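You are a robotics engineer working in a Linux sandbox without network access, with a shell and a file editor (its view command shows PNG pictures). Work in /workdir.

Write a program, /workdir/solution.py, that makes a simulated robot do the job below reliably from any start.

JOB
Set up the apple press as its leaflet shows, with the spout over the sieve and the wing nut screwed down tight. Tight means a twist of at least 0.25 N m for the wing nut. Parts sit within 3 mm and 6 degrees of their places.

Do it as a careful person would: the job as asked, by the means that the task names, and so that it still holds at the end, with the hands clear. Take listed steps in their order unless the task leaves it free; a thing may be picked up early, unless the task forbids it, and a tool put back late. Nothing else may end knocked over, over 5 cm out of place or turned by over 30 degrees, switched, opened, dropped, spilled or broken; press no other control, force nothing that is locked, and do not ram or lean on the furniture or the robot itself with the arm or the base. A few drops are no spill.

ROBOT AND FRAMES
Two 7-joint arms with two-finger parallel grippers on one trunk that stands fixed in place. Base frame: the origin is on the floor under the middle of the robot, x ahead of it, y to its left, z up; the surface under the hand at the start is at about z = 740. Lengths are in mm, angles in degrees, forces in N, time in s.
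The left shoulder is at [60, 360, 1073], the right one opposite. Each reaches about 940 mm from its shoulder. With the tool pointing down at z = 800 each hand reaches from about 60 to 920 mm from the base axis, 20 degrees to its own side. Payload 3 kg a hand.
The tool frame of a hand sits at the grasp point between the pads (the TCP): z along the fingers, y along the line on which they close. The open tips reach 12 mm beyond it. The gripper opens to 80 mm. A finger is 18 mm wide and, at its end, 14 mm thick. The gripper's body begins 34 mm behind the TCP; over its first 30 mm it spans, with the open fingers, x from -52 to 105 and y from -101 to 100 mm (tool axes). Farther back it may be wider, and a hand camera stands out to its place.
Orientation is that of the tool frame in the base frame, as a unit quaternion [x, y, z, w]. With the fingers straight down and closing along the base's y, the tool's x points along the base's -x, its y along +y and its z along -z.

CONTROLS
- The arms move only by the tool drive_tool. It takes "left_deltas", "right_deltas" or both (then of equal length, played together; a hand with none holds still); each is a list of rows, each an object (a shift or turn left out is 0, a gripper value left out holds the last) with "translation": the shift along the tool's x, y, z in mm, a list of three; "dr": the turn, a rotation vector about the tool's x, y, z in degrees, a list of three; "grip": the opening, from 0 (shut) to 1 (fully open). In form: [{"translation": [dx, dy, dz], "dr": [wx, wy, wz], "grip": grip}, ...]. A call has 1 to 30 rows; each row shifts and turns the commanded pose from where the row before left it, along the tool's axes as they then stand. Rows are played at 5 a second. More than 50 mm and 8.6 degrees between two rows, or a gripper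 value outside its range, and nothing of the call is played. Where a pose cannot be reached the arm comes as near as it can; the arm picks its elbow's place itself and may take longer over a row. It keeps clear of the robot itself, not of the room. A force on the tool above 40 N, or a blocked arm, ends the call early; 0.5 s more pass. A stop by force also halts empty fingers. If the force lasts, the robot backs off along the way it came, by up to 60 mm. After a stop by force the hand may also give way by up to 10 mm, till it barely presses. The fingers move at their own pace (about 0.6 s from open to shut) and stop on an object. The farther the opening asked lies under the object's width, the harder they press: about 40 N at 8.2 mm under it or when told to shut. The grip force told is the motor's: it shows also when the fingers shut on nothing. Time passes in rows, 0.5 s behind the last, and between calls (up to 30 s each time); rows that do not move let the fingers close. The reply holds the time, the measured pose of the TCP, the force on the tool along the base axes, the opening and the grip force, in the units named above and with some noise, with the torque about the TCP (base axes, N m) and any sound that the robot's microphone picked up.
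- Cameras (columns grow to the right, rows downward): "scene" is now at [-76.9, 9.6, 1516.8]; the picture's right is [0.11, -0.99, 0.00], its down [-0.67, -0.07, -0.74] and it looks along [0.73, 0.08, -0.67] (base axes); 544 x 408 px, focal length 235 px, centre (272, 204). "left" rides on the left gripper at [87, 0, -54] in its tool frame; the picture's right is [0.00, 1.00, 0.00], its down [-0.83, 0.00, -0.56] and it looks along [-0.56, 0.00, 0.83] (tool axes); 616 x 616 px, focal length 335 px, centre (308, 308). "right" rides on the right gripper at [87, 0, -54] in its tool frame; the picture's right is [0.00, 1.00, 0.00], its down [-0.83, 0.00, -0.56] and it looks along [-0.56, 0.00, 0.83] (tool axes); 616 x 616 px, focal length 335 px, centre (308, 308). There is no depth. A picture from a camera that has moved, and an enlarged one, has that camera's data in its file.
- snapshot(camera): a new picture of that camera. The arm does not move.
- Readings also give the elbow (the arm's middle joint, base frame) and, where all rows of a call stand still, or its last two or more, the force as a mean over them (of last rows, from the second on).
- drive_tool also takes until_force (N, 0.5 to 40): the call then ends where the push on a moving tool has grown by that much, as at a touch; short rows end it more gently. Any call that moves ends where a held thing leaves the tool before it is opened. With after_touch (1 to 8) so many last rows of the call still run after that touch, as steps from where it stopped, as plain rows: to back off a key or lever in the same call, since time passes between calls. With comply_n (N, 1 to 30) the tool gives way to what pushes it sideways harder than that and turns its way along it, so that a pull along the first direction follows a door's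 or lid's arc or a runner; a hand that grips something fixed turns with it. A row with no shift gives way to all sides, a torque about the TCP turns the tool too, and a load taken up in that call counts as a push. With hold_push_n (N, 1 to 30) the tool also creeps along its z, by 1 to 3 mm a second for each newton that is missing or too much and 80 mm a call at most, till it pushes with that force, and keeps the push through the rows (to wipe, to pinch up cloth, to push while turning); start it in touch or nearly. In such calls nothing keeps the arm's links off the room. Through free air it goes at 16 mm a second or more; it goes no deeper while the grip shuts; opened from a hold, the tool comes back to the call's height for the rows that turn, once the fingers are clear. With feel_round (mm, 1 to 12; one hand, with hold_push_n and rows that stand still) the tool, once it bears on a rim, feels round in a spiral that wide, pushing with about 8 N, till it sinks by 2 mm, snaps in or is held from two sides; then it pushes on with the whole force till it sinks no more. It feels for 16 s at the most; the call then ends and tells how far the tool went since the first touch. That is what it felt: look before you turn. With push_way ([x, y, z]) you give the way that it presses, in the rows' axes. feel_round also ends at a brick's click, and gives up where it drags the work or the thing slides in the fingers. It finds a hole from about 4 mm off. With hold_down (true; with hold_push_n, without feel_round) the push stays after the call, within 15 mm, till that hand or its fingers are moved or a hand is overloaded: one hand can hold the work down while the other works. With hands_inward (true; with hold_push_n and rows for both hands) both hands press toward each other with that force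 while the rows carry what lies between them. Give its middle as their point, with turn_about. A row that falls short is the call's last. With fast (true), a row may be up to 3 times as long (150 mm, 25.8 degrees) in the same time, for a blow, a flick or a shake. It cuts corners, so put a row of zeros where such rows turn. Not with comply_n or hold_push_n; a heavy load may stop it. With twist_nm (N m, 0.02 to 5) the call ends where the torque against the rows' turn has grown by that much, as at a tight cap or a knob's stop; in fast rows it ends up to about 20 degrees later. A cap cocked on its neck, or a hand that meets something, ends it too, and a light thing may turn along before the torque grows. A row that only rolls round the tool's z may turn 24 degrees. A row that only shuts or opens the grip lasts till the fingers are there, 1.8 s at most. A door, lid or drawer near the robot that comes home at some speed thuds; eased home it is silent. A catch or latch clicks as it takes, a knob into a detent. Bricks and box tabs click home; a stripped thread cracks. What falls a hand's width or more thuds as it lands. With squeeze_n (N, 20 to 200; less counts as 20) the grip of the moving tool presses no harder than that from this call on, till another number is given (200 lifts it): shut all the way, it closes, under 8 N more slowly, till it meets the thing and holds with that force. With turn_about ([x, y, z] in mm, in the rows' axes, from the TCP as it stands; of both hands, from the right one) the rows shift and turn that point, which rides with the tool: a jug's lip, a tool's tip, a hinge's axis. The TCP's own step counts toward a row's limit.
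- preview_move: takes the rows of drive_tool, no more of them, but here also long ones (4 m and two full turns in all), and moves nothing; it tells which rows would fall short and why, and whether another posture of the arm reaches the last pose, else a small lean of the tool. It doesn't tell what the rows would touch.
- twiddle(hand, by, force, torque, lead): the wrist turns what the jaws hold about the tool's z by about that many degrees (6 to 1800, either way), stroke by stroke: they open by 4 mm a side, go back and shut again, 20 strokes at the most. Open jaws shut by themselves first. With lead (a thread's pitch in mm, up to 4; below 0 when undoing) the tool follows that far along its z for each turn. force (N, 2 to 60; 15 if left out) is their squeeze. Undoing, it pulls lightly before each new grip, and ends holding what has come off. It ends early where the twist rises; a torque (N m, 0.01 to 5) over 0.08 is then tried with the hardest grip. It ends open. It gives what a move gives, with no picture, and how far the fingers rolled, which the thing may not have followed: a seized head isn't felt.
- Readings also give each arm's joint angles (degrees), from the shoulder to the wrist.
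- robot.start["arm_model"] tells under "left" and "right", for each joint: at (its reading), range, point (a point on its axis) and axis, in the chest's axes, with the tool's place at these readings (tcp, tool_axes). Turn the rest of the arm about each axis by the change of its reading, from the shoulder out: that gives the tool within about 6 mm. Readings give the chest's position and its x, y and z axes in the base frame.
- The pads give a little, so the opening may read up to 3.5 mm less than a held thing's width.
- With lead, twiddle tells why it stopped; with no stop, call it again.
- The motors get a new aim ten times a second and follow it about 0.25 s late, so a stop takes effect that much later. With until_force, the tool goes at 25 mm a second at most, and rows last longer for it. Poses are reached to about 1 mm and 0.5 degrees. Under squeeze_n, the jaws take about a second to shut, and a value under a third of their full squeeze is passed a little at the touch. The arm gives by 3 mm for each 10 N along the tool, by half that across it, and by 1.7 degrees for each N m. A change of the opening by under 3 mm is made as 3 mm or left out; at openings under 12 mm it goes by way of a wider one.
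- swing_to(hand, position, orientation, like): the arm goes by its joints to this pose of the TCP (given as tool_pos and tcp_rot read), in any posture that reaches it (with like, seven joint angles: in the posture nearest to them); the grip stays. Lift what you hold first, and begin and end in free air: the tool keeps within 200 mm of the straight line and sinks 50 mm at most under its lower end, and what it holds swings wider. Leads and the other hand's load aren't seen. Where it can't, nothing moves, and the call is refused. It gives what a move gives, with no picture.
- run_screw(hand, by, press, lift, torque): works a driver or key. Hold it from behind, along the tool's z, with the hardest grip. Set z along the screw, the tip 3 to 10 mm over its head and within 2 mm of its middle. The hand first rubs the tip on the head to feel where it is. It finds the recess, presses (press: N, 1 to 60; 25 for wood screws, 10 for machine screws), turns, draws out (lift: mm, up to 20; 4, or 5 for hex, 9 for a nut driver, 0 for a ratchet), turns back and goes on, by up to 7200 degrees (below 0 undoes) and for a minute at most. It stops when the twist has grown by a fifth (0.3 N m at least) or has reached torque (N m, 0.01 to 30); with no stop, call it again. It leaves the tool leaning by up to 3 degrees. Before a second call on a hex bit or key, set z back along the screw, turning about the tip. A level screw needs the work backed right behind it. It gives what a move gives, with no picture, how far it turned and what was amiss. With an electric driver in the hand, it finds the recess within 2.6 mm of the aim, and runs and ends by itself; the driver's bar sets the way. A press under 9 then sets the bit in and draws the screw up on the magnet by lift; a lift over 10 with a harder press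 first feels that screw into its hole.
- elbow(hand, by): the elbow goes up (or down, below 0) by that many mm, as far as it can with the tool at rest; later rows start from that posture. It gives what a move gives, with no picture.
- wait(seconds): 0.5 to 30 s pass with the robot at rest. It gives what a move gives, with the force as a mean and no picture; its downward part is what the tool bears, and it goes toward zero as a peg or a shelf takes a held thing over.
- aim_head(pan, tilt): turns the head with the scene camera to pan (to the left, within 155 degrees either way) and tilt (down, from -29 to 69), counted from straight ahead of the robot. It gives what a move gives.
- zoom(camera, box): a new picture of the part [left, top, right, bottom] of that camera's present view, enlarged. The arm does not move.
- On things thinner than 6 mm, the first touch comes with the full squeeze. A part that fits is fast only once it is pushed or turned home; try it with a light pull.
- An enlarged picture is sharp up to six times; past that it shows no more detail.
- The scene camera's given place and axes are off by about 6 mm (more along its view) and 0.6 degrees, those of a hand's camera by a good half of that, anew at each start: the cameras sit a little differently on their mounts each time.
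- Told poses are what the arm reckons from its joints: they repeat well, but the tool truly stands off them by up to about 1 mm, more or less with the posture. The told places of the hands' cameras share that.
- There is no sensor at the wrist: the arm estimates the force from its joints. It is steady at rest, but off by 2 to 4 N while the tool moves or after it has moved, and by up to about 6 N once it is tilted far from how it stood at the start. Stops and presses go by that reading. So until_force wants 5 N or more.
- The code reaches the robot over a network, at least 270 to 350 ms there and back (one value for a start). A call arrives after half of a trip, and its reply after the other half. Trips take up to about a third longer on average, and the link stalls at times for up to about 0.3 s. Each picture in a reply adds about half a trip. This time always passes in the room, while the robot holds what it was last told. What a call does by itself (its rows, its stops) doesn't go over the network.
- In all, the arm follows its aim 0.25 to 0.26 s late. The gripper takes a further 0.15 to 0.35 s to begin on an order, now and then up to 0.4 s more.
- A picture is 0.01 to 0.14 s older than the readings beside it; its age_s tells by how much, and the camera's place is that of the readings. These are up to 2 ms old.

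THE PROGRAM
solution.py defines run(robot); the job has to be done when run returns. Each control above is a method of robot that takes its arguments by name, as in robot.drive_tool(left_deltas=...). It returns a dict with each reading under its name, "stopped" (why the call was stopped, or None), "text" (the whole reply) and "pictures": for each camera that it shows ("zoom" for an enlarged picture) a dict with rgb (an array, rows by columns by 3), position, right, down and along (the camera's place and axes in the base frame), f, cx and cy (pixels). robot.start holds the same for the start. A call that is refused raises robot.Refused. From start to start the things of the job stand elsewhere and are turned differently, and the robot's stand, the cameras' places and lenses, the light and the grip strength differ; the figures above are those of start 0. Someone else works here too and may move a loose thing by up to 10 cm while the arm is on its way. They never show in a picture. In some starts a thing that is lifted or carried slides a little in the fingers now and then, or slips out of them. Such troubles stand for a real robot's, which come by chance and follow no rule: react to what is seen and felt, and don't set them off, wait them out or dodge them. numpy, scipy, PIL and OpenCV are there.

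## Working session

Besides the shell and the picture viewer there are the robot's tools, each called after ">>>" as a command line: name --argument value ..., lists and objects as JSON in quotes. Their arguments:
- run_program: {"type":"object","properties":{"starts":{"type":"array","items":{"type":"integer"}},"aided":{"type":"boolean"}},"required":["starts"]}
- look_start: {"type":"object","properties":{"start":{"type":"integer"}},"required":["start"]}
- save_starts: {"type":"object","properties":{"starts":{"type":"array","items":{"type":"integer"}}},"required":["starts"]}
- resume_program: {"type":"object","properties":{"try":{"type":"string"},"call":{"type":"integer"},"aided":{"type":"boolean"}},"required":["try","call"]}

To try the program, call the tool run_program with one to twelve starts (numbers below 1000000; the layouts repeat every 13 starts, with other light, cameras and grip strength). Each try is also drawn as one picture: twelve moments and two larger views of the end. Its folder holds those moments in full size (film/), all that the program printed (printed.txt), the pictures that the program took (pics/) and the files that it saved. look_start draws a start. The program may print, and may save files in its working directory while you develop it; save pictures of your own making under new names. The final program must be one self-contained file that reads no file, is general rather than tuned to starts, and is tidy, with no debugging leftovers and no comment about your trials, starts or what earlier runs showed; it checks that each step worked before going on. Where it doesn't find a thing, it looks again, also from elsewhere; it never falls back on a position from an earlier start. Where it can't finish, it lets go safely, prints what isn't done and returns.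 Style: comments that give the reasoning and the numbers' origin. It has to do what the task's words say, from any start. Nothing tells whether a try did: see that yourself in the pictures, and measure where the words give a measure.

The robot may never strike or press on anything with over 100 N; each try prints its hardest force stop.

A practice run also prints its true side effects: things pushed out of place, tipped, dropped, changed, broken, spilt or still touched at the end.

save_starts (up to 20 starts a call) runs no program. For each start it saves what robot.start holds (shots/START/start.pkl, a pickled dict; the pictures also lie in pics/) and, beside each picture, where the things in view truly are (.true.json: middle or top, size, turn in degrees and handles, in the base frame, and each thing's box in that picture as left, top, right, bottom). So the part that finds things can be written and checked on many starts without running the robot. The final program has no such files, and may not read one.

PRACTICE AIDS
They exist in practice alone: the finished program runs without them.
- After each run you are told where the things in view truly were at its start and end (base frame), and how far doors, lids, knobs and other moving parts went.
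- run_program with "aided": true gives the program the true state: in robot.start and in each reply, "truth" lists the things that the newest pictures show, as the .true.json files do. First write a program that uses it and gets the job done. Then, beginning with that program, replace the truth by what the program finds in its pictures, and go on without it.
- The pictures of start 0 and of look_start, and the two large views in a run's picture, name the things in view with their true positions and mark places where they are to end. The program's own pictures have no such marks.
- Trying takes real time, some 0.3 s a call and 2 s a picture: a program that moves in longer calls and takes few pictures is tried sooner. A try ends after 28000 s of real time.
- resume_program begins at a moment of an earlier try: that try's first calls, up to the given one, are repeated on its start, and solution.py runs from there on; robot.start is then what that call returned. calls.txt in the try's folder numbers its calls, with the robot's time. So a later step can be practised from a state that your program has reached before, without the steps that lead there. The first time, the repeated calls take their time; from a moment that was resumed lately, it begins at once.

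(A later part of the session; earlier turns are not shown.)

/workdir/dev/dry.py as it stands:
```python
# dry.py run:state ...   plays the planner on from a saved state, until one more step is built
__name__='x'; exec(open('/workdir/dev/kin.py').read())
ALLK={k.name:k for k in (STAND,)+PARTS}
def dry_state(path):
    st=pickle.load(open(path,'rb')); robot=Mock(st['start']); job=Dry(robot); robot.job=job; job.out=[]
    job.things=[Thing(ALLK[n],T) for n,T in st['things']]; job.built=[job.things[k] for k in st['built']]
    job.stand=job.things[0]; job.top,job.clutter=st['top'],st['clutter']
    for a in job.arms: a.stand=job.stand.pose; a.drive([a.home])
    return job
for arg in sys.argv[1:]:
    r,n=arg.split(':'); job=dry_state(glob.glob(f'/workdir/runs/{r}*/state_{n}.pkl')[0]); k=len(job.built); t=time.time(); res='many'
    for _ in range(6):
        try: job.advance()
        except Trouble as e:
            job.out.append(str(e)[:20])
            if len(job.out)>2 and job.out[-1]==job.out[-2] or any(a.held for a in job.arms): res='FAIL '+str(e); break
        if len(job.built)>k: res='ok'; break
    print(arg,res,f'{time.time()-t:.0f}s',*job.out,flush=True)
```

```bash
cd /workdir && sed -n 521,800p src/g_job.py
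```

```text
        move = self.cheapest(direct)
        detour = self.plan_detour(starts, ends) if not move or move.cost > 4 else None
        if move and not (detour and detour.cost + 1 < move.cost):
            return move, True
        return detour or self.cheapest(map(self.plan_freeing, things)), False

    def plan(self, step):
        """Like plan_step, but with free ways to the part and on to its goal."""
        for _ in range(12):
            move, final = self.plan_step(step)
            if not move:
                break
            arm, thing, grasp = move.arm, move.thing, move.grasp
            start, opening = move.source @ grasp.pose, opening_for(grasp)
            end = (raised(passing(step, move.goal), step.over - step.drop) if final else raised(move.goal, HOVER)) @ grasp.pose
            load, q7 = apply(inv(grasp.pose), thing.kind.shape.skin[::4]), arm.chain.postures(start[None])[0][0, 6]
            if (self.route(arm, backed(start, grasp.back, self.lift_for(thing)), opening)
                    and (not grasp.width or find_route(arm, raised(start, 30), q7, end, opening, self.room(thing), load))):
                return move, final
            self.mishaps[arm, id(grasp)] += 8
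        if self.built and self.built[-1].kind is CAGE and any(map(self.over_stand, self.loose())):
            self.built.pop()  # what has sunk into the cage can be reached once the cage is off
        for arm in self.arms:
            arm.margin = 0.0  # the next plan may be tighter
        raise Trouble(f"no hand can get at a {step.kind.name}")


class Job(Planner):
    def __init__(self, robot):
        super().__init__(robot)
        self.move, self.tight, self.flaws = None, False, []
        self.checks = 0  # how often the bag that went in last may still be looked at and trued up

    def approach(self, move):
        """Looks at the thing from above its grasp, and goes on to 4 mm short of the grasp, which it returns."""
        arm, thing, grasp = move.arm, move.thing, move.grasp
        height = self.lift_for(thing)
        self.travel(arm, backed(move.source @ grasp.pose, grasp.back, height), opening_for(grasp))
        pose, share = locate(thing.kind, move.source, [self.look(arm)], 6, 6, self.near(move.source, thing))
        if share < SEEN:
            raise Trouble(f"a {thing.kind.name} was not where it had been")
        thing.pose, tool = pose, pose @ grasp.pose
        last = [backed(tool, grasp.back), backed(tool, 4)] if grasp.back else [raised(tool, 4)]
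        if arm.drive([backed(tool, grasp.back, height - 20), *last], until_force=TOUCH):
            raise Trouble(f"the fingers met something on their way to a {thing.kind.name}")
        return tool

    def close_on(self, move, look=True):
        arm, thing, grasp = move.arm, move.thing, move.grasp
        tool = self.approach(move)
        if arm.drive([tool], until_force=TOUCH) and norm((tool - arm.pose)[:3, 3]) > 5.5:
            raise Trouble(f"the fingers met something on their way to a {thing.kind.name}")
        arm.drive([], opening=0, rest=1)
        arm.held, arm.grasp, arm.grip = thing, grasp, inv(arm.pose) @ thing.pose
        if not arm.holding or arm.opening > grasp.width + 4 or look and self.measure_grip(arm, True) < SEEN:
            self.let_go(arm, thing.pose, self.lift_for(thing))
            raise Trouble(f"the fingers did not close on a {thing.kind.name} as they should")

    def lift(self, arm, height):
        """Lifts the held thing with a light pull.  One that is stuck is let go where it was."""
        thing, start = arm.held, arm.pose
        if arm.drive([raised(start, height)], until_force=2 * TOUCH):
            arm.drive([start], until_force=TOUCH)
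            self.let_go(arm, arm.pose @ arm.grip, self.lift_for(thing))
            raise Trouble(f"a {thing.kind.name} is stuck")

    def take(self, move):
        self.close_on(move)
        self.lift(move.arm, self.lift_for(move.thing) if self.over_stand(move.thing) else 30)

    def measure_grip(self, arm, closed_now=False):
        """Finds how the thing sits in the fingers, and returns the share of its edges found.  One picture says little
        about its distance, so the pose that was measured on the table counts until the picture plainly differs."""
        if not arm.holding:
            return 0.0
        shape, shot = arm.held.kind.shape, self.shoot(arm)
        views, tool = [self.view_of(arm, shot)], shift(*arm.offset) @ shot.tool
        others, last = self.near(tool, arm.held), tool @ arm.grip
        # Closing centres a thing and squares it to the pads; after that it can only slide and turn between them,
        # and sag and swivel if it is held by a thin wall.
        sag = 1.0 if arm.grasp.width < 10 else 0.1
        spread = (0.12, 0.7, 0.12, 0.5, 0.2, 0.7) if closed_now else (0.12, 0.1, 0.12, sag, 0.3, sag)
        pose, share = fit(shape, last, views, spread, others, tool)
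        if share < 0.8:
            angles = grid(span(21, 3), span(4.5 * sag, 1.5), span(9 * sag, 4.5))
            axes = np.array([tool[:3, 1], unit(np.cross(tool[:3, 1], EZ)), EZ])
            poses = [nudged(tool, np.r_[0, 0, 0, rotvec]) @ arm.grip for rotvec in angles @ axes]
            slides = grid(span(12, 1.5), [0], span(12, 1.5))
            slid = scan(shape, poses, slides @ tool[:3, :3].T, views, 1.0, others,
                        0.002 * norm(angles)[:, None] + 0.004 * norm(slides))
            slid, better = fit(shape, slid, views, (1, 0.3, 1, max(2 * sag, 0.3), 2, max(2 * sag, 0.3)), others, tool)
            better *= min(1.0, edge_count(shape, slid, views, others) / max(edge_count(shape, pose, views, others), 1) + 0.2)
            if better > share + 0.15:
                pose, share = slid, better
        if arm.held.kind is BAG and share < 0.87:  # its round side lets it twist every way
            twisted, better = max((settle(BAG, T, views, others) for T in (last, pose)), key=lambda entry: entry[1])
            if better > max(share + 0.09, 0.8):
                pose, share = twisted, better
        if share > SEEN:
            arm.grip, arm.held.pose = inv(tool) @ pose, pose
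        return share

    def check_grip(self, arm, goal, step):
        """Makes sure that the held thing still sits so that the hand can put it at the goal."""
        thing, name = arm.held, step.kind.name
        if self.measure_grip(arm) < (0.7 if step.drop else SEEN):  # what sinks out of reach can't be taken again
            raise Trouble(f"a {name} is not plainly seen in the fingers")
        if step.drop and arm.opening < arm.grasp.width - 2 and sum(self.mishaps.values()) < 2:  # worth a new grasp or two
            raise Trouble(f"a {name} is wedged askew between the fingers, and would spring aside")
        held_as, end = arm.grasp._replace(pose=inv(arm.grip)), raised(goal, step.drop)
        if norm(difference(held_as.pose, arm.grasp.pose)) > 5 and not self.cheapest(
                self.rate(arm, thing, [held_as], [end], step.over - step.drop, self.room(thing))):
            raise Trouble(f"a {name} has slid too far in the fingers")

    def check_stand(self, arm):
        """Makes sure that the stand is still under the hand, if any of it shows past the parts."""
        views, others = [self.look(arm)], self.near(arm.stand, self.stand)
        if (edge_count(STAND.shape, arm.stand, views, others) > 10
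                and fit(STAND.shape, arm.stand, views, (2, 2, 1, 0.5, 0.5, 2), others)[1] < 0.35):
            self.find_stand(views)
            raise Trouble("the stand was not where it had been")

    def bring(self, arm, goal, step):
        """Carries the held thing over the goal, and down to where it is about to go in."""
        way = [raised(passing(step, goal), step.over), raised(passing(step, goal), step.entry), raised(goal, step.entry)]
        self.travel(arm, way[0] @ inv(arm.grip))
        self.check_grip(arm, goal, step)
        self.check_stand(arm)
        if arm.drive(way @ inv(arm.grip), until_force=TOUCH):
            raise Trouble(f"a {step.kind.name} met something on its way down")

    def insert(self, arm, goal, step):
        """Lowers the held thing to where the hand can let it go.  If it catches, it is tried 1 and 2 mm to each side."""
        for aside in np.vstack([(0, 0), arc(1.0, count=4), arc(2.0, 22, 382, 8)]):
            self.check_grip(arm, goal, step)
            tool = shift(*aside) @ goal @ inv(arm.grip)
            arm.drive([raised(tool, step.entry)], rest=1)
            before, height = np.inf, step.entry
            while height < before - 20:  # what was stopped after a good way has only rubbed
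                arm.drive([raised(tool, step.drop or -2.5)], until_force=TOUCH)
                before, height = height, (arm.pose - tool)[2, 3]
                if height < step.drop + 1.5:
                    return
            arm.drive([raised(arm.pose, step.entry - height)], speed=10, rest=1)
        raise Trouble(f"a {step.kind.name} would not go in")

    def put(self, move, step):
        """Takes a part to its place and checks it there.  The opening pads may flick a light part aside by 2 mm.
        Where nothing guides it, it is set anew if it is 1.3 off: the measuring and the nut's twist add up to 1 each."""
        arm, thing, goal = move.arm, move.thing, raised(move.goal, -step.drop)
        self.take(move)
        self.bring(arm, goal, step)
        for may_set_anew in (True, True, False) if thing.kind in (BOARD, BLOCK) else (False,):
            self.insert(arm, goal, step)
            if step.kind is NUT:  # it is held from the side, with one finger under its wing
                self.let_go(arm, goal, 0, BACK_OFF)
            else:
                self.let_go(arm, goal, step.over - step.drop)
            pose = self.measured(thing, [self.look(arm)])
            if pose is None or not (may_set_anew and 0.43 < self.misfit(arm, pose, step) < 1.3):
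                break
            self.close_on(move._replace(source=pose))
            self.lift(arm, step.entry)
        if not self.accept(arm, thing, pose):
            raise Trouble(f"a {step.kind.name} does not seem to be in its place")

    @staticmethod
    def let_go(arm, pose, lift, back=0.0):
        """Opens the fingers, and leaves the thing at this pose: along the fingers, then upward."""
        arm.held.pose, arm.held, back = pose, None, back or arm.grasp.back
        arm.drive([], opening=min(max(opening_for(arm.grasp), arm.opening + 6), FULL_OPENING), rest=2)
        if arm.drive([backed(arm.pose, back, height) for height in (0, lift)], until_force=2 * TOUCH):
            raise Trouble("the fingers caught on something")

    def lay_down(self, arm, pose):
        """Sets the held thing on the table, with the hand as planned: one that has slid settles as it is let go."""
        thing, tool = arm.held, pose @ arm.grasp.pose
        self.travel(arm, raised(tool, HOVER))
        self.measure_grip(arm)
        planned, held = (apply(T, thing.kind.shape.skin)[:, 2].min() for T in (pose, tool @ arm.grip))
        arm.drive([raised(tool, planned - held - 2.5)], until_force=TOUCH)
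        if by_its_ends(thing, arm.grasp) and tilt_of(pose) < BAG_TILT + 5:
            pose = self.stand_up(arm)
            self.let_go(arm, pose, LOOK_HEIGHT)
        else:
            self.let_go(arm, arm.pose @ arm.grip, LOOK_HEIGHT)
        self.see_resting(arm, thing, pose, 10)

    @staticmethod
    def stand_up(arm):
        """A bag that stands on the edge of its bottom would fall back, as it balances at a tilt of about 33 degrees.
        The fingers open, and the upper one draws it on round that edge.  Returns the pose that the bag is left in."""
        bag = Thing(BAG, arm.pose @ arm.grip)
        arm.drive([], opening=FULL_OPENING, rest=2)
        edge = shift(*bag.points[bag.points[:, 2].argmin()])
        tip = max(apply(arm.pose, [(0, side * FULL_OPENING / 2, 12) for side in (1, -1)]), key=lambda point: point[2])
        axis = unit(np.cross(bag.pose[:3, 2], EZ))
        turns = [edge @ turn(angle * axis) @ inv(edge) for angle in np.linspace(0, tilt_of(bag.pose), 9)]
        # The fingertip rises a little off its circle, so that it never wedges the bag against the table.
        arm.drive([shift(*apply(T, tip) - tip + 0.6 * k * EZ) @ arm.pose for k, T in enumerate(turns)], until_force=2 * TOUCH)
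        upright = turns[-1] @ bag.pose
        return raised(upright, TABLE_Z - upright[2, 3])

    def drag(self, move):
        arm, thing, tool = move.arm, move.thing, self.approach(move)
        pull = shift(*(move.goal - move.source)[:3, 3])
        if move.grasp.beside:
            arm.drive([tool, pull @ tool], until_force=2 * TOUCH)
        elif arm.drive([raised(tool, -14)], until_force=TOUCH):
            arm.drive([pull @ arm.pose], 8, 3, hold_push_n=6, push_way=(-arm.pose[2, :3]).tolist())
        else:
            raise Trouble(f"the fingers did not meet a {thing.kind.name}")
        thing.pose = move.goal
        arm.drive([raised(arm.pose, self.lift_for(thing))], speed=20, rest=1)

    def see_resting(self, arm, thing, pose, within):
        """Finds a thing that was just left on the table at about this pose."""
        thing.pose, share = locate(thing.kind, pose, [self.look(arm)], within, 2 * within, self.near(pose, thing))
        if share < 0.6 or lean_of(thing.kind, pose) > 5:
            self.search(thing)

    @staticmethod
    def misfit(arm, pose, step):
        """How far a part is from its place, as a share of the 3 mm and 6 degrees that the task allows."""
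        miss, middle = inv(arm.stand @ step.place) @ pose, step.kind.shape.middle
        if step.kind is NUT:  # it may be anywhere on its way down the thread
            miss = raised(miss, np.clip(-miss[2, 3], 0, step.place[2, 3] - NUT_SEAT))
        turned = wrap(yaw_of(miss), step.kind.period) if step.kind not in (BEAKER, SIEVE, CAGE, PLATE, NUT) else 0
        return max(norm(apply(miss, middle) - middle) / 3, abs(turned) / 6, tilt_of(miss) / 6)

    def in_place(self, arm, pose, step):
        """A little is left for the error of measuring.  A bag, and the cage that it has sunk into, are trued up afterwards."""
        trued = step.kind is BAG or step.kind is CAGE and any(thing.kind is BAG for thing in self.built)
        return pose is not None and self.misfit(arm, pose, step) < (4 if trued else 0.87)

    def measured(self, thing, views):
        """The pose of a part on the press, or None if it isn't seen.  A block that has slid lengthwise still fits
        on its long edges, and a bag that has turned by a stitch on its seam, so these are tried, too."""
        others = self.near(thing.pose, thing)

        def fitted(T):
            return fit(thing.kind.shape, T, views, (2, 2, 0.7, 1, 1, 3), others)

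        expected, best = fitted(thing.pose), fitted(locate(thing.kind, thing.pose, views, 14, 12, others)[0])
        pose, share = best if best[1] > expected[1] + 0.05 else expected
        if thing.kind is BAG:
            pose, share = max((fitted(pose @ turn(k * STITCH * EZ)) for k in (0, -1, 1)), key=lambda entry: entry[1])
        return pose if share > SEEN else None

    def accept(self, arm, thing, pose):
        """Counts the next step as done if the part, seen at this pose, is in its place."""
        step = STEPS[len(self.built)]
        if thing.kind is not step.kind or not self.in_place(arm, pose, step):
            return False
        self.built.append(thing)
        self.mishaps.clear()
        for hand in self.arms:
            hand.margin = ARM_MARGIN
        self.checks = 4 if thing.kind is BAG else 0
        return True

    def true_up(self):
        """A bag may be kicked aside as it lands, and in the cage no finger fits beside it.  Measures the cage and the
        bags, and moves the worst of them if it is off its place by more than 0.62 of what is allowed."""
        steps = {thing: step for thing, step in zip(self.built, STEPS) if thing.kind in (CAGE, BAG)}
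        cage, *bags = steps
        self.checks -= 1
        arm, views = self.look_around(cage.middle, cage.points)
        for thing in steps:
            pose = self.measured(thing, views)
            if pose is None:
                raise Trouble(f"a {thing.kind.name} is not seen in its place")
            thing.pose = pose
        misfits = {thing: self.misfit(arm, thing.pose, step) for thing, step in steps.items()}
        worst = max(steps, key=misfits.get)
        miss = (apply(arm.stand @ steps[worst].place, worst.kind.shape.middle) - worst.middle) * (1, 1, 0)
        self.move = self.plan_truing(worst, cage, miss) if self.checks and misfits[worst] > 0.62 else None
        if not self.move:
            self.checks = 0
            if misfits[worst] > 0.95 and len(bags) == 1:
```

```bash
cd /workdir && sed -n 801,1010p src/g_job.py
```

```text
                self.built.pop()  # the bag has to come out again
            elif misfits[worst] > 0.95:
                self.flaws.append(f"a {worst.kind.name} is off its place, and no finger can move it")
        elif self.move.thing is cage:
            self.slide_cage(self.move, None if worst is cage else unit(miss))
        else:
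            self.drag(self.move)

    def slide_cage(self, move, way):
        """Takes the cage by its wall, slides it this way against a bag by all its play, and brings it to the middle."""
        arm, cage = move.arm, move.thing
        self.close_on(move, look=False)
        centred = shift(*(arm.stand - cage.pose)[:2, 3]) @ cage.pose
        tool = centred @ move.grasp.pose
        if way is not None:
            arm.drive([shift(*3.8 * way) @ tool], speed=2, rest=2)  # the cage has 2.8 of play, and the arm stays 1 short
        arm.creep_to(tool)
        self.let_go(arm, centred, self.lift_for(cage))

    def advance(self):
        """Does the next move."""
        self.move = None
        for arm in self.arms:
            if arm.drift > 60:
                self.travel(arm, arm.home)
        if self.checks and self.built and self.built[-1].kind is BAG:
            self.true_up()
            return
        if len(self.built) == len(STEPS):
            self.screw()
            return
        step = STEPS[len(self.built)]
        move, final = self.plan(step)
        self.move, arm, thing = move, move.arm, move.thing
        if not move.grasp.width:
            self.drag(move)
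            self.see_resting(arm, thing, move.goal, 25)
        elif not final:
            self.take(move)
            self.lay_down(arm, move.goal)
        else:
            self.put(move, step)

    def empty_hand(self, arm):
        thing = arm.held
        thing.pose = arm.pose @ arm.grip
        if not arm.holding:
            arm.held = None
            return
        under_tip = TABLE_Z + TIP_Z - thing.points[:, 2].min()
        if self.over_stand(thing) and under_tip > 0:
            self.lift(arm, under_tip + 10)
        move = self.plan_landing(Move(0.0, arm, thing, arm.grasp, arm.pose @ inv(arm.grasp.pose), None))
        free = move and self.route(arm, raised(move.goal @ arm.grasp.pose, HOVER))
        self.lay_down(arm, move.goal if free else self.move.source)

    def recover(self):
        """After a trouble: empties the hands and looks at everything again, first at the part that was handled."""
        for arm in self.arms:
            if arm.held:
                self.empty_hand(arm)
        handled = [thing for thing in self.loose() if self.move and thing is self.move.thing]
        for thing in handled:
            self.accept(self.search(thing), thing, thing.pose)
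        views = self.overview()
        if not self.still_there(self.stand, views):
            self.find_stand(views)
        for thing in self.loose():
            if thing not in handled and (thing.pose is None or not self.still_there(thing, views)):
                self.accept(self.search(thing), thing, thing.pose)
        self.inspect()
        self.clutter = clutter(views, self.top, self.known())

    def follow_stand(self, push):
        """Where the stand has been pushed, what is built on it has gone along."""
        for thing in [self.stand] + self.built:
            thing.pose = push @ thing.pose
        for arm in self.arms:
            arm.stand = push @ arm.stand

    def find_stand(self, views):
        """What is built on the stand hides much of it, so each guess is judged with that in place."""
        last = self.stand.pose
        for guess in likely_places(STAND, views, self.top, [], 3):
            pose = locate(STAND, guess, best_views(STAND, guess, views, ())[:1] or views, 18, 180)[0]
            self.follow_stand(pose @ inv(self.stand.pose))
            if self.still_there(self.stand, views):
                return
        self.follow_stand(last @ inv(self.stand.pose))

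    def inspect(self):
        """Looks whether the stand and the parts that lie open on it are still in their places.  A part that is found
        elsewhere counts as loose again, and so do those of the later steps."""
        arm, views = self.look_around(self.stand.pose[:3, 3], np.vstack([t.points for t in [self.stand] + self.built]))
        pose, share = locate(STAND, arm.stand, views, 14, 8, self.near(arm.stand, self.stand))
        if share > SEEN and norm(difference(pose, arm.stand)) > 1.5:  # less is the error of measuring
            self.follow_stand(pose @ inv(arm.stand))
        for k, (thing, step) in enumerate(zip(self.built, STEPS)):
            later = [t.kind for t in self.built[k + 1:]]
            if NUT in later or later.count(BAG) == 2:  # nothing comes out from under these
                continue
            place = thing.pose
            shown, whole = (edge_count(thing.kind.shape, place, views, hiding) for hiding in (self.near(place, thing), ()))
            if shown > 0.5 * whole and not self.in_place(arm, self.measured(thing, views), step):
                try:
                    if not self.in_place(self.search(thing), thing.pose, step):
                        del self.built[k:]
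                        return
                except Trouble:
                    self.flaws.append(f"a {thing.kind.name} can't be made out on the press, though it is nowhere else")
                thing.pose = place

    def see_nut(self, arm, nut):
        """Finds the nut on the spindle under the hand.  Returns its height over the seat."""
        seated = flat_pose(*apply(arm.stand, NUT_SEAT * EZ), yaw_of(arm.pose @ DOWN))
        views, others = [self.look(arm)], self.near(seated, nut)
        shifts = grid(span(1, 1), span(1, 1), np.arange(12))
        pose = scan(NUT.shape, spun(NUT, seated, np.outer(span(90, 3), EZ)), shifts, views, 1.0, others)
        pose, share = fit(NUT.shape, pose, views, (0.7, 0.7, 1, 0.01, 0.01, 5), others)
        if share < SEEN:
            raise Trouble("the nut is not seen on the spindle")
        nut.pose = pose
        return (pose - seated)[2, 3]

    def screw(self):
        """Runs the nut down with the half-open fingers as a spanner on its wings."""
        nut, tight = self.built[-1], False
        # Over the seat, the wings' tops come down from 50 to 40.  The fingertips are 12 under the TCP, the body 34 over it.
        above, astride = 72, 31

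        def tool_at(arm, height, yaw):
            return flat_pose(*apply(arm.stand, (NUT_SEAT + height) * EZ), yaw) @ DOWN

        options = [(arm.chain.postures(tool_at(arm, above, yaw)[None])[1][0], arm, yaw)
                   for arm in self.arms for yaw in yaw_of(nut.pose) + np.array([0, 180])]
        _, arm, yaw = min(options, key=lambda option: option[0])
        self.travel(arm, tool_at(arm, above, yaw), 42)
        for _ in range(20):  # 10 mm at a pitch of 1.75 make twelve half turns
            if arm.free_roll[1] > 180:
                arm.roll(-180)
            height = self.see_nut(arm, nut)
            if tight and height > 3:
                raise Trouble("the nut binds above its seat")
            if tight:
                self.tight = True
                return
            yaw = yaw_of(arm.pose @ DOWN)
            if abs(wrap(yaw_of(nut.pose) - yaw, 180)) > 15:
                yaw += wrap(yaw_of(nut.pose) - yaw, 180)
                arm.drive([tool_at(arm, above, yaw)])
            if arm.drive([tool_at(arm, astride, yaw)], until_force=TOUCH):
                raise Trouble("the fingers met the nut's wings")
            tight = arm.roll(arm.free_roll[0], 8, twist_nm=0.42) and self.feels_tight(arm)
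            arm.roll(-45)  # back to the middle between the wings
            arm.drive([raised(arm.pose, above - astride)])
        raise Trouble("the nut does not get tight")

    @staticmethod
    def feels_tight(arm):
        """Turns on by small steps until the twist is plain at rest.  Its reading wanders by 0.2 N m."""
        for _ in range(8):
            arm.roll(2, rest=1)
            if arm.reading("ft_torque")[2] > 0.55:
                return True
        return False

    def assemble(self):
        """Moves on until the nut is tight.  Gives up when the same trouble comes a fifth time at one step."""
        troubles, shaken = Counter(), any(thing.pose is None for thing in self.things)
        for _ in range(6 * len(STEPS)):
            try:
                if shaken:
                    self.recover()
                shaken = False
                self.advance()
            except Trouble as trouble:
                shaken = True
                troubles[len(self.built), str(trouble)] += 1
                if max(troubles.values()) == 5:
                    raise
                print(f"Looking again: {trouble}.")
                if self.move:
                    self.mishaps[self.move.arm, id(self.move.grasp)] += 1
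            if self.tight:
                return
        raise Trouble("too many moves were needed")

    def withdraw(self):
        """Leaves the hands empty and clear.  What is still held is lowered until it rests, and let go there."""
        for arm in sorted(self.arms, key=lambda a: not a.held):
            try:
                if arm.held and arm.holding:
                    arm.drive([raised(arm.pose, TABLE_Z - arm.pose[2, 3])], until_force=TOUCH)
                    self.let_go(arm, arm.pose @ arm.grip, LOOK_HEIGHT)
                arm.held = None
                self.follow_route(arm, arm.home)
            except Trouble as trouble:
                print(f"While withdrawing: {trouble}.")


def run(robot):
    job = Job(robot)
    try:
        job.survey()
        job.assemble()
        print("The press is set up and the nut is tight" + "".join(f"; but {flaw}" for flaw in job.flaws) + ".")
    except Trouble as trouble:
        undone = [f"placing a {step.kind.name}" for step in STEPS[len(job.built):]] + ["tightening the nut"]
        print(f"Giving up: {trouble}. Not done: {', '.join(undone)}.")
    job.withdraw()
```

View /workdir/runs/070_start137/pics/972_zoom.png

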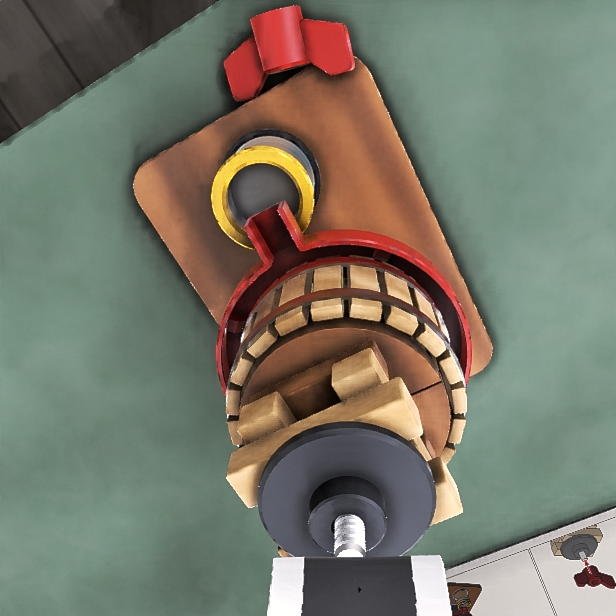

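```bash
cd /workdir && sed -n 268,292p src/g_job.py; cat dev/t_far.py; grep -n "Looking\|Giving\|CALL\|plan" runs/070_start137/printed.txt | tail -30; ls runs/070_start137/state_* | tail; OMP_NUM_THREADS=1 python3 dev/dry.py 070_start137:882
```

```text
            return LOOK_HEIGHT
        return max(LOOK_HEIGHT, TABLE_Z + TIP_Z + 25 - thing.points[:, 2].min())

    def rate(self, arm, thing, grasps, poses, lift, room):
        """Moves that have the hand on a thing at the best of these poses, one for each grasp."""
        return [Move(cost + 0.4 * self.mishaps[arm, id(grasp)] ** 2, arm, thing, grasp, T, T)
                for grasp, cost, T in zip(grasps, *rate_grasps(arm, grasps, poses, lift, room))]

    def departures(self, arm, thing, table=GRASPS):
        return self.rate(arm, thing, table[thing.kind.name], turns_of(thing.kind, thing.pose), self.lift_for(thing), self.room())

    def arrivals(self, arm, thing, step, grasps):
        pose = raised(arm.stand @ step.place, step.drop)
        return self.rate(arm, thing, grasps, turns_of(thing.kind, pose), step.over - step.drop, self.room(thing))

    @staticmethod
    def joined(starts, ends):
        """The moves from each start to the end with the same grasp."""
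        return [a._replace(cost=a.cost + b.cost + a.grasp.cost, goal=b.goal) for a, b in zip(starts, ends)]

    @staticmethod
    def cheapest(moves):
        return min((m for m in moves if m and np.isfinite(m.cost)), key=lambda m: m.cost, default=None)

    @staticmethod
import sys; sys.argv=sys.argv[:1]
exec(open('/workdir/dev/dry.py').read())
job=dry_state('/workdir/runs/065_start121/state_407.pkl')
t=[t for t in job.loose() if t.kind is BOARD][0]; arm=job.arms[1]
print(job.dragging_starts(arm,t))
far = norm((t.points - arm.shoulder)[:, :2]); end = t.points[far < far.min() + 25]; top = end[end[:, 2] > end[:, 2].max() - 2]; p=top[norm(top - top.mean(0)).argmin()]; print(p, norm((p-arm.shoulder)[:2]), t.points[:,2].min(), t.points[:,2].max())
P=presses_at([p],t.pose); tools=np.array([t.pose@g.pose for g in P])
q,s=arm.chain.postures(tools); q2,s2=arm.chain.postures(raised(tools,90)); room=job.room()
for i in np.where(np.isfinite(s))[0][:30]:
    print(tools[i,:3,3],tools[i,:3,2],q[i].round(),s[i].round(1),s2[i].round(1),room.around_arm(arm,q[i:i+1]).round(),room.air_on_way(tools[i],P[i],90), room.around_hand(tools[i],0))
for w in np.c_[arc(1.0, count=20), np.zeros(20)]: print(job.free_lengths(t.points[::3],w,job.room(t)),end='')
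print(job.room().inside_edge(t.points).min())
1:Looking again: the fingers met something on their way to a beaker.
2:Looking again: a drip pan was not where it had been.
3:Looking again: a pulp bag slipped out of the fingers.
4:Looking again: a pulp bag slipped out of the fingers.
5:Looking again: a half-moon board slipped out of the fingers.
6:Looking again: a block slipped out of the fingers.
7:Looking again: a wing nut slipped out of the fingers.
8:Looking again: a wing nut slipped out of the fingers.
9:Looking again: no hand can get at a wing nut.
10:Looking again: no hand can get at a wing nut.
11:Looking again: no hand can get at a wing nut.
12:Looking again: no hand can get at a wing nut.
13:Giving up: no hand can get at a wing nut. Not done: placing a wing nut, tightening the nut.
runs/070_start137/state_718.pkl
runs/070_start137/state_738.pkl
runs/070_start137/state_757.pkl
runs/070_start137/state_766.pkl
runs/070_start137/state_815.pkl
runs/070_start137/state_825.pkl
runs/070_start137/state_882.pkl
runs/070_start137/state_915.pkl
runs/070_start137/state_948.pkl
runs/070_start137/state_981.pkl
070_start137:882 FAIL no hand can get at a wing nut 41s no hand can get at a no hand can get at a no hand can get at a
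```

```bash
cd /workdir && cat src/c_kinds.py; sed -n 1,210p src/e_arm.py
```

```text
# A kind of thing.  `rest` is its pose when it lies on the table, `period` the turn after which it looks the
# same (0: round).  `colour` bounds its redness, blueness and lightness (logarithms, against the table's green);
# that colour is looked for in the level cut at the height `cut`.
Kind = namedtuple("Kind", "name count shape rest period colour cut")
BROWN = ((0.33, -0.32, -0.7), (0.62, 0.0, 0.6))
RED = ((0.58, -0.02, -0.8), (1.5, 0.3, 0.6))
STAND = Kind("stand", 1, stand_shape(), SAME, 360, BROWN, 15)
PAN = Kind("drip pan", 1, pan_shape(), SAME, 360, RED, 12)
CAGE = Kind("cage", 1, cage_shape(), SAME, 18, ((0.17, -0.35, -0.8), (0.46, 0.0, 0.8)), 45)
BAG = Kind("pulp bag", 2, bag_shape(), SAME, 360, ((0.09, -0.18, 0.1), (0.29, 0.2, 1.2)), 45)
BOARD = Kind("half-moon board", 2, board_shape(), SAME, 360, BROWN, 10)
BLOCK = Kind("block", 4, block_shape(), SAME, 180, ((0.17, -0.3, -0.1), (0.39, 0.04, 0.9)), 12)
PLATE = Kind("pressure plate", 1, plate_shape(), SAME, 0, ((0.08, 0.1, -1.2), (0.22, 0.27, -0.05)), 5)
NUT = Kind("wing nut", 1, nut_shape(), shift(z=15) @ turn(-90 * EX) @ shift(z=-20), 360, RED, 15)
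SIEVE = Kind("sieve", 1, sieve_shape(), SAME, 0, ((0.08, -1.2, -0.3), (0.4, -0.2, 0.9)), 23)
BEAKER = Kind("beaker", 1, beaker_shape(), SAME, 0, ((-0.06, 0.035, 0.08), (0.14, 0.2, 0.8)), 4)
# Large things come first, so that a piece of one isn't taken for a small thing of the same colour.
PARTS = (PAN, CAGE, BAG, BOARD, BLOCK, PLATE, NUT, SIEVE, BEAKER)
TABLE_COLOUR = ((-0.08, -0.05, -0.9), (0.085, 0.075, 0.4))
LEAFLET_COLOUR = ((0.06, -0.05, -0.1), (0.26, 0.2, 1.3))
LEAFLET_SHAPE = Shape().solid(np.array([(-96.5, 0), (96.5, 0), (0, 265)]), -210, 210, turn(90 * EX))  # a tent of card


def lean_of(kind, T):
    """By how much a thing is tilted from the way it rests on the table."""
    return tilt_of(T @ inv(kind.rest))


def righted(kind, T):
    """Of the poses in which a thing looks as at T, the one that is tilted least."""
    flips = {BLOCK.name: [angle * EX for angle in (90, 180, 270)], CAGE.name: [180 * EX], NUT.name: [180 * EZ]}
    about = shift(*kind.shape.middle)
    alike = [T] + [T @ about @ turn(flip) @ inv(about) for flip in flips.get(kind.name, ())]
    return min(alike, key=lambda pose: lean_of(kind, pose))


def slant(kind, T):
    """How far a thing is from resting as it should."""
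    return lean_of(kind, righted(kind, T))


FALLEN = 25.0  # a thing that slants by more has fallen over; the nut rocks by 16 between its wings
TIPS = np.array([SAME] + [turn((x, y, 0)) for x, y in arc(3.0, count=72)])


def toppled(kind, T):
    """The attitude that a thing tips into from T: it goes the way that lowers its centre most."""
    points = kind.shape.skin - kind.shape.skin.mean(0)
    for _ in range(40):
        tries = TIPS @ T
        T = tries[(points @ tries[:, 2, :3].T).min(0).argmax()]
    return T


# ======================================================================================
# The arms.
# ======================================================================================
DOWN = pose_of([-EX, EY, -EZ])  # the tool with its fingers straight down, closing along y
CAMERA = pose_of([EY, (-0.8269, 0, -0.5624), (-0.5624, 0, 0.8269)], (86.6, 0, -53.5))  # as told, in the tool's frame
FULL_OPENING = 80.0
ARM_MARGIN = 10.0  # of air around the balls that stand for the arm, which are on the generous side


def hand_boxes(opening):
    """The gripper as boxes (low and high corner) in the tool's frame: the task's figures, refined by pictures."""
    boxes = [((-19, -101, -50), (19, 101, -34)), ((-25, -101, -75), (25, 101, -50)),  # the body, wider farther back
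             ((-31, -101, -108), (31, 101, -75)), ((-53, -17, -87), (-18, 17, -46)),  # and the box on its side
             ((74, -14, -86), (110, 14, -49)), ((18, -7, -86), (74, 7, -56))]  # the camera and its stalk
    for sign in (1, -1):  # each finger: its end, and the root that slants outward
        for half_width, inner, outer, z0, z1 in ((8.75, 0, 14, -6, 12), (10.5, 1, 20, -20, -6), (10.5, 1, 26, -34, -20)):
            y0, y1 = sorted((sign * (opening / 2 + inner), sign * (opening / 2 + outer)))
            boxes.append(((-half_width, y0, z0), (half_width, y1, z1)))
    return np.array(boxes, float)


def hand_view(picture, tool, mount, opening):
    """The view of a hand camera.  Its own fingers and the body's lower end hide a part of it."""
    return View(picture, tool @ mount, hand_boxes(opening)[[0, 6, 7, 8, 9, 10, 11]] + [[-1.2], [1.2]], mount)


class Chain:
    """An arm's joints, for many postures at once."""

    def __init__(self, model, chest):
        self.told = np.array(model["at"], float)
        self.low, self.high = np.array(model["range"], float).T
        self.points = apply(chest, model["point"])
        self.axes = unit(np.array(model["axis"]) @ chest[:3, :3].T)
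        self.tool = chest @ pose_of(model["tool_axes"], model["tcp"])

    def forward(self, q):
        """Each joint's point and axis, and the tool's pose."""
        angles = np.radians(q - self.told)[:, :, None, None]
        T, points, axes = np.tile(SAME, (len(q), 1, 1)), [], []
        for k, (point, axis) in enumerate(zip(self.points, self.axes)):
            points.append(T[:, :3, :3] @ point + T[:, :3, 3])
            axes.append(T[:, :3, :3] @ axis)
            K = np.array([[0, -axis[2], axis[1]], [axis[2], 0, -axis[0]], [-axis[1], axis[0], 0]])
            joint = np.tile(SAME, (len(q), 1, 1))
            joint[:, :3, :3] += np.sin(angles[:, k]) * K + (1 - np.cos(angles[:, k])) * (K @ K)
            joint[:, :3, 3] = point - joint[:, :3, :3] @ point
            T = T @ joint
        return np.stack(points, 1), np.stack(axes, 1), T @ self.tool

    def solve(self, poses, q, rounds):
        """Damped least squares from the postures q on, with a weak pull toward the elbow standing up.
        The last joint is left unbounded.  Returns the postures and how far (mm) each still falls short."""
        lever = 250.0  # mm that weigh as much as a radian
        for _ in range(rounds + 1):
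            points, axes, tool = self.forward(q)
            error = np.c_[(poses - tool)[:, :3, 3] / lever, np.radians(rotvec_of(poses @ inv(tool)))]
            J = np.concatenate([np.cross(axes, tool[:, None, :3, 3] - points) / lever, axes], 2)
            pull = -np.radians(q) * (0, 0, 0.1, 0, 0.05, 0, 0)
            rest = error - np.einsum("nji,nj->ni", J, pull)
            step = pull + (J @ np.linalg.solve(J.transpose(0, 2, 1) @ J + 1e-3 * np.eye(6), rest[..., None]))[..., 0]
            q = q + np.degrees(step * np.minimum(1, 0.4 / np.maximum(np.abs(step).max(1, keepdims=True), 1e-9)))
            q[:, :6] = np.clip(q[:, :6], self.low[:6] + 3, self.high[:6] - 3)
        return q, norm(error) * lever

    def postures(self, poses):
        """The posture that the robot will about take at each pose, and how strained it is (inf: out of reach)."""
        # The search starts from the told posture, swung toward the pose and rolled like it.
        q = np.tile(self.told, (len(poses), 1))
        swing = heading(poses[:, :3, 3] - self.points[0]) - heading(self.tool[:3, 3] - self.points[0])
        q[:, 0] += swing * np.sign(self.axes[0, 2])
        quaternion = Rotation.from_matrix((poses @ inv(self.tool))[:, :3, :3]).as_quat()
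        q[:, 6] += (2 * np.degrees(np.arctan2(quaternion[:, 2], quaternion[:, 3])) - swing) * np.sign(self.axes[6, 2])
        q, short = self.solve(poses, q, 22)
        middle = (self.low[6] + self.high[6]) / 2
        q[:, 6] = wrap(q[:, 6] - middle) + middle
        room = np.minimum(q - self.low, self.high - q)
        room[:, 3] = np.minimum(room[:, 3], q[:, 3] - 27)  # at 27 degrees the elbow is straight
        strain = (np.maximum(0, 1 - room / 40) ** 2).sum(1) * 2 + (q[:, 4] / 120) ** 2 + ((q[:, 6] - middle) / 400) ** 2
        return q, np.where((short < 1.5) & (room.min(1) > 6) & (room[:, 6] > 12), strain, np.inf)


class Trouble(Exception):
    """Something is not as planned: look again and plan anew."""


class Link:
    """The robot, with its latest readings."""

    def __init__(self, robot):
        self.robot = robot
        self.readings = dict(robot.start)

    def call(self, control, **arguments):
        try:
            reply = getattr(self.robot, control)(**arguments)
        except self.robot.Refused as refusal:
            raise Trouble(f"the robot refused {control}: {refusal}") from refusal
        self.readings.update(reply)
        return reply


class Arm:
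    def __init__(self, link, side):
        self.link, self.side = link, side
        self.sign = 1 if side == "left" else -1
        start = link.robot.start
        self.chain = Chain(start["arm_model"][side], pose_of(start["chest axes"], start["chest position"]))
        self.shoulder = self.chain.points[0]
        self.home = shift(430, self.sign * 490, 1110) @ DOWN  # above all things, and out of the other arm's way
        self.margin = ARM_MARGIN
        self.mount, self.offset = CAMERA, np.zeros(3)  # the camera on the hand; its told place against the tool's
        self.stand = None  # the stand's pose as this arm reckons it
        self.held = self.grasp = self.grip = None  # the thing in the hand, how it was taken, its pose in the tool's frame

    def reading(self, name):
        return np.array(self.link.readings[f"{self.side}_{name}"], float)

    @property
    def pose(self):
        return pose_of(Rotation.from_quat(self.reading("tcp_rot")).as_matrix().T, self.reading("tool_pos"))

    @property
    def opening(self):
        return float(self.reading("opening"))

    @property
    def holding(self):
        """Whether the thing is still between the fingers.  The pads give by up to 3.5 mm."""
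        return self.opening > max(self.grasp.width - 6, 0.8)

    @property
    def free_roll(self):
        """How far the last joint lets the hand turn clockwise and back, with 14 degrees to spare."""
        q7 = self.reading("joint angles")[6]
        room = self.chain.high[6] - q7 - 14, q7 - self.chain.low[6] - 14
        return room if self.chain.axes[6] @ self.chain.tool[:3, 2] > 0 else room[::-1]

    def spheres(self, q):
        """The arm from the gripper's neck to the elbow as balls: their middles for each posture, and their radii.
        The forearm's bar and the wrist's lobe stand out toward the robot's middle."""
        points, axes, tool = self.chain.forward(q)
        neck = [(0, 0, -150), (0, 0, -200), (0, 0, -245), (55, 0, -125), (-55, 0, -125)]
        wrist, back, inward = points[:, 4], self.sign * axes[:, 4], -self.sign * axes[:, 5]
        forearm = [(0, 0), (0, 75), (60, 85), (120, 80), (170, 10), (240, 0), (310, 0)]
        middles = [tool[:, :3, :3] @ p + tool[:, :3, 3] for p in neck]
        middles += [wrist + a * back + b * inward for a, b in forearm] + [points[:, 3]]
        return np.stack(middles, 1), np.array([48, 48, 48, 28, 28, 60, 58, 42, 42, 62, 62, 62, 78])

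    def drive(self, poses, speed=45.0, spin=8.0, opening=None, rest=0, **options):
        """Goes through the poses, by at most speed mm and spin degrees a row, then stands still for rest rows.
        Returns why the robot stopped early, or None."""
        rows, last = [], self.pose
        for goal in poses:
            start, step = last, difference(goal, last)
            count = int(max(1, np.ceil(norm(step[:3]) / speed), np.ceil(norm(step[3:]) / spin)))
            for k in range(1, count + 1):
                here = nudged(start, step * k / count)
                delta, last = inv(last) @ here, here
                rows.append({"translation": delta[:3, 3].tolist(), "dr": rotvec_of(delta).tolist()})
        return self.play(rows, opening, rest, **options)

    def creep_to(self, goal):
        """Friction may leave the arm 1.5 mm short of a near goal.  It is then sent on, aiming beyond by half of that."""
        short = np.zeros(3)
        for _ in range(3):
            self.drive([shift(*short / 2) @ goal], speed=2, rest=2)
            short = (goal - self.pose)[:3, 3] * (1, 1, 0)
            if norm(short) < 0.8:
                return

    @property
    def drift(self):
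        """Wide turns of the hand let the shoulder drift from the posture that the plans reckon with: by so many degrees."""
        return np.abs(self.reading("joint angles") - self.planned_posture())[:3].max()

    def planned_posture(self):
        return self.chain.postures(self.pose[None])[0][0]

    def raise_elbow(self):
        sunk = self.chain.forward(self.planned_posture()[None])[0][0, 3, 2] - self.reading("elbow")[2]
        if sunk > 15:
            self.link.call("elbow", hand=self.side, by=float(sunk))

    def regain_posture(self):
        """The hand may stray by 200 mm meanwhile, so this is done at home alone."""
        try:
            self.link.call("swing_to", hand=self.side, position=self.reading("tool_pos").tolist(),
                           orientation=self.reading("tcp_rot").tolist(), like=self.planned_posture().tolist())
        except Trouble:
            self.raise_elbow()

    def roll(self, angle, spin=24.0, **options):
        """Turns the hand about its own z: clockwise, seen from above."""
        count = int(abs(angle) / spin) + 1
        return self.play([{"dr": [0.0, 0.0, angle / count]} for _ in range(count)], **options)

    def play(self, rows, opening=None, rest=0, **options):
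        rows = rows + [{"translation": [0.0, 0.0, 0.0]} for _ in range(rest)]
        if opening is not None:
            rows[0]["grip"] = float(np.clip(opening / FULL_OPENING, 0, 1))
        for first in range(0, len(rows), 30):  # a call takes 30 rows
            stopped = self.link.call("drive_tool", **{f"{self.side}_deltas": rows[first:first + 30]}, **options)["stopped"]
            if self.held and not self.holding:
                raise Trouble(f"a {self.held.kind.name} slipped out of the fingers")
            if stopped:
                return stopped
        return None
```

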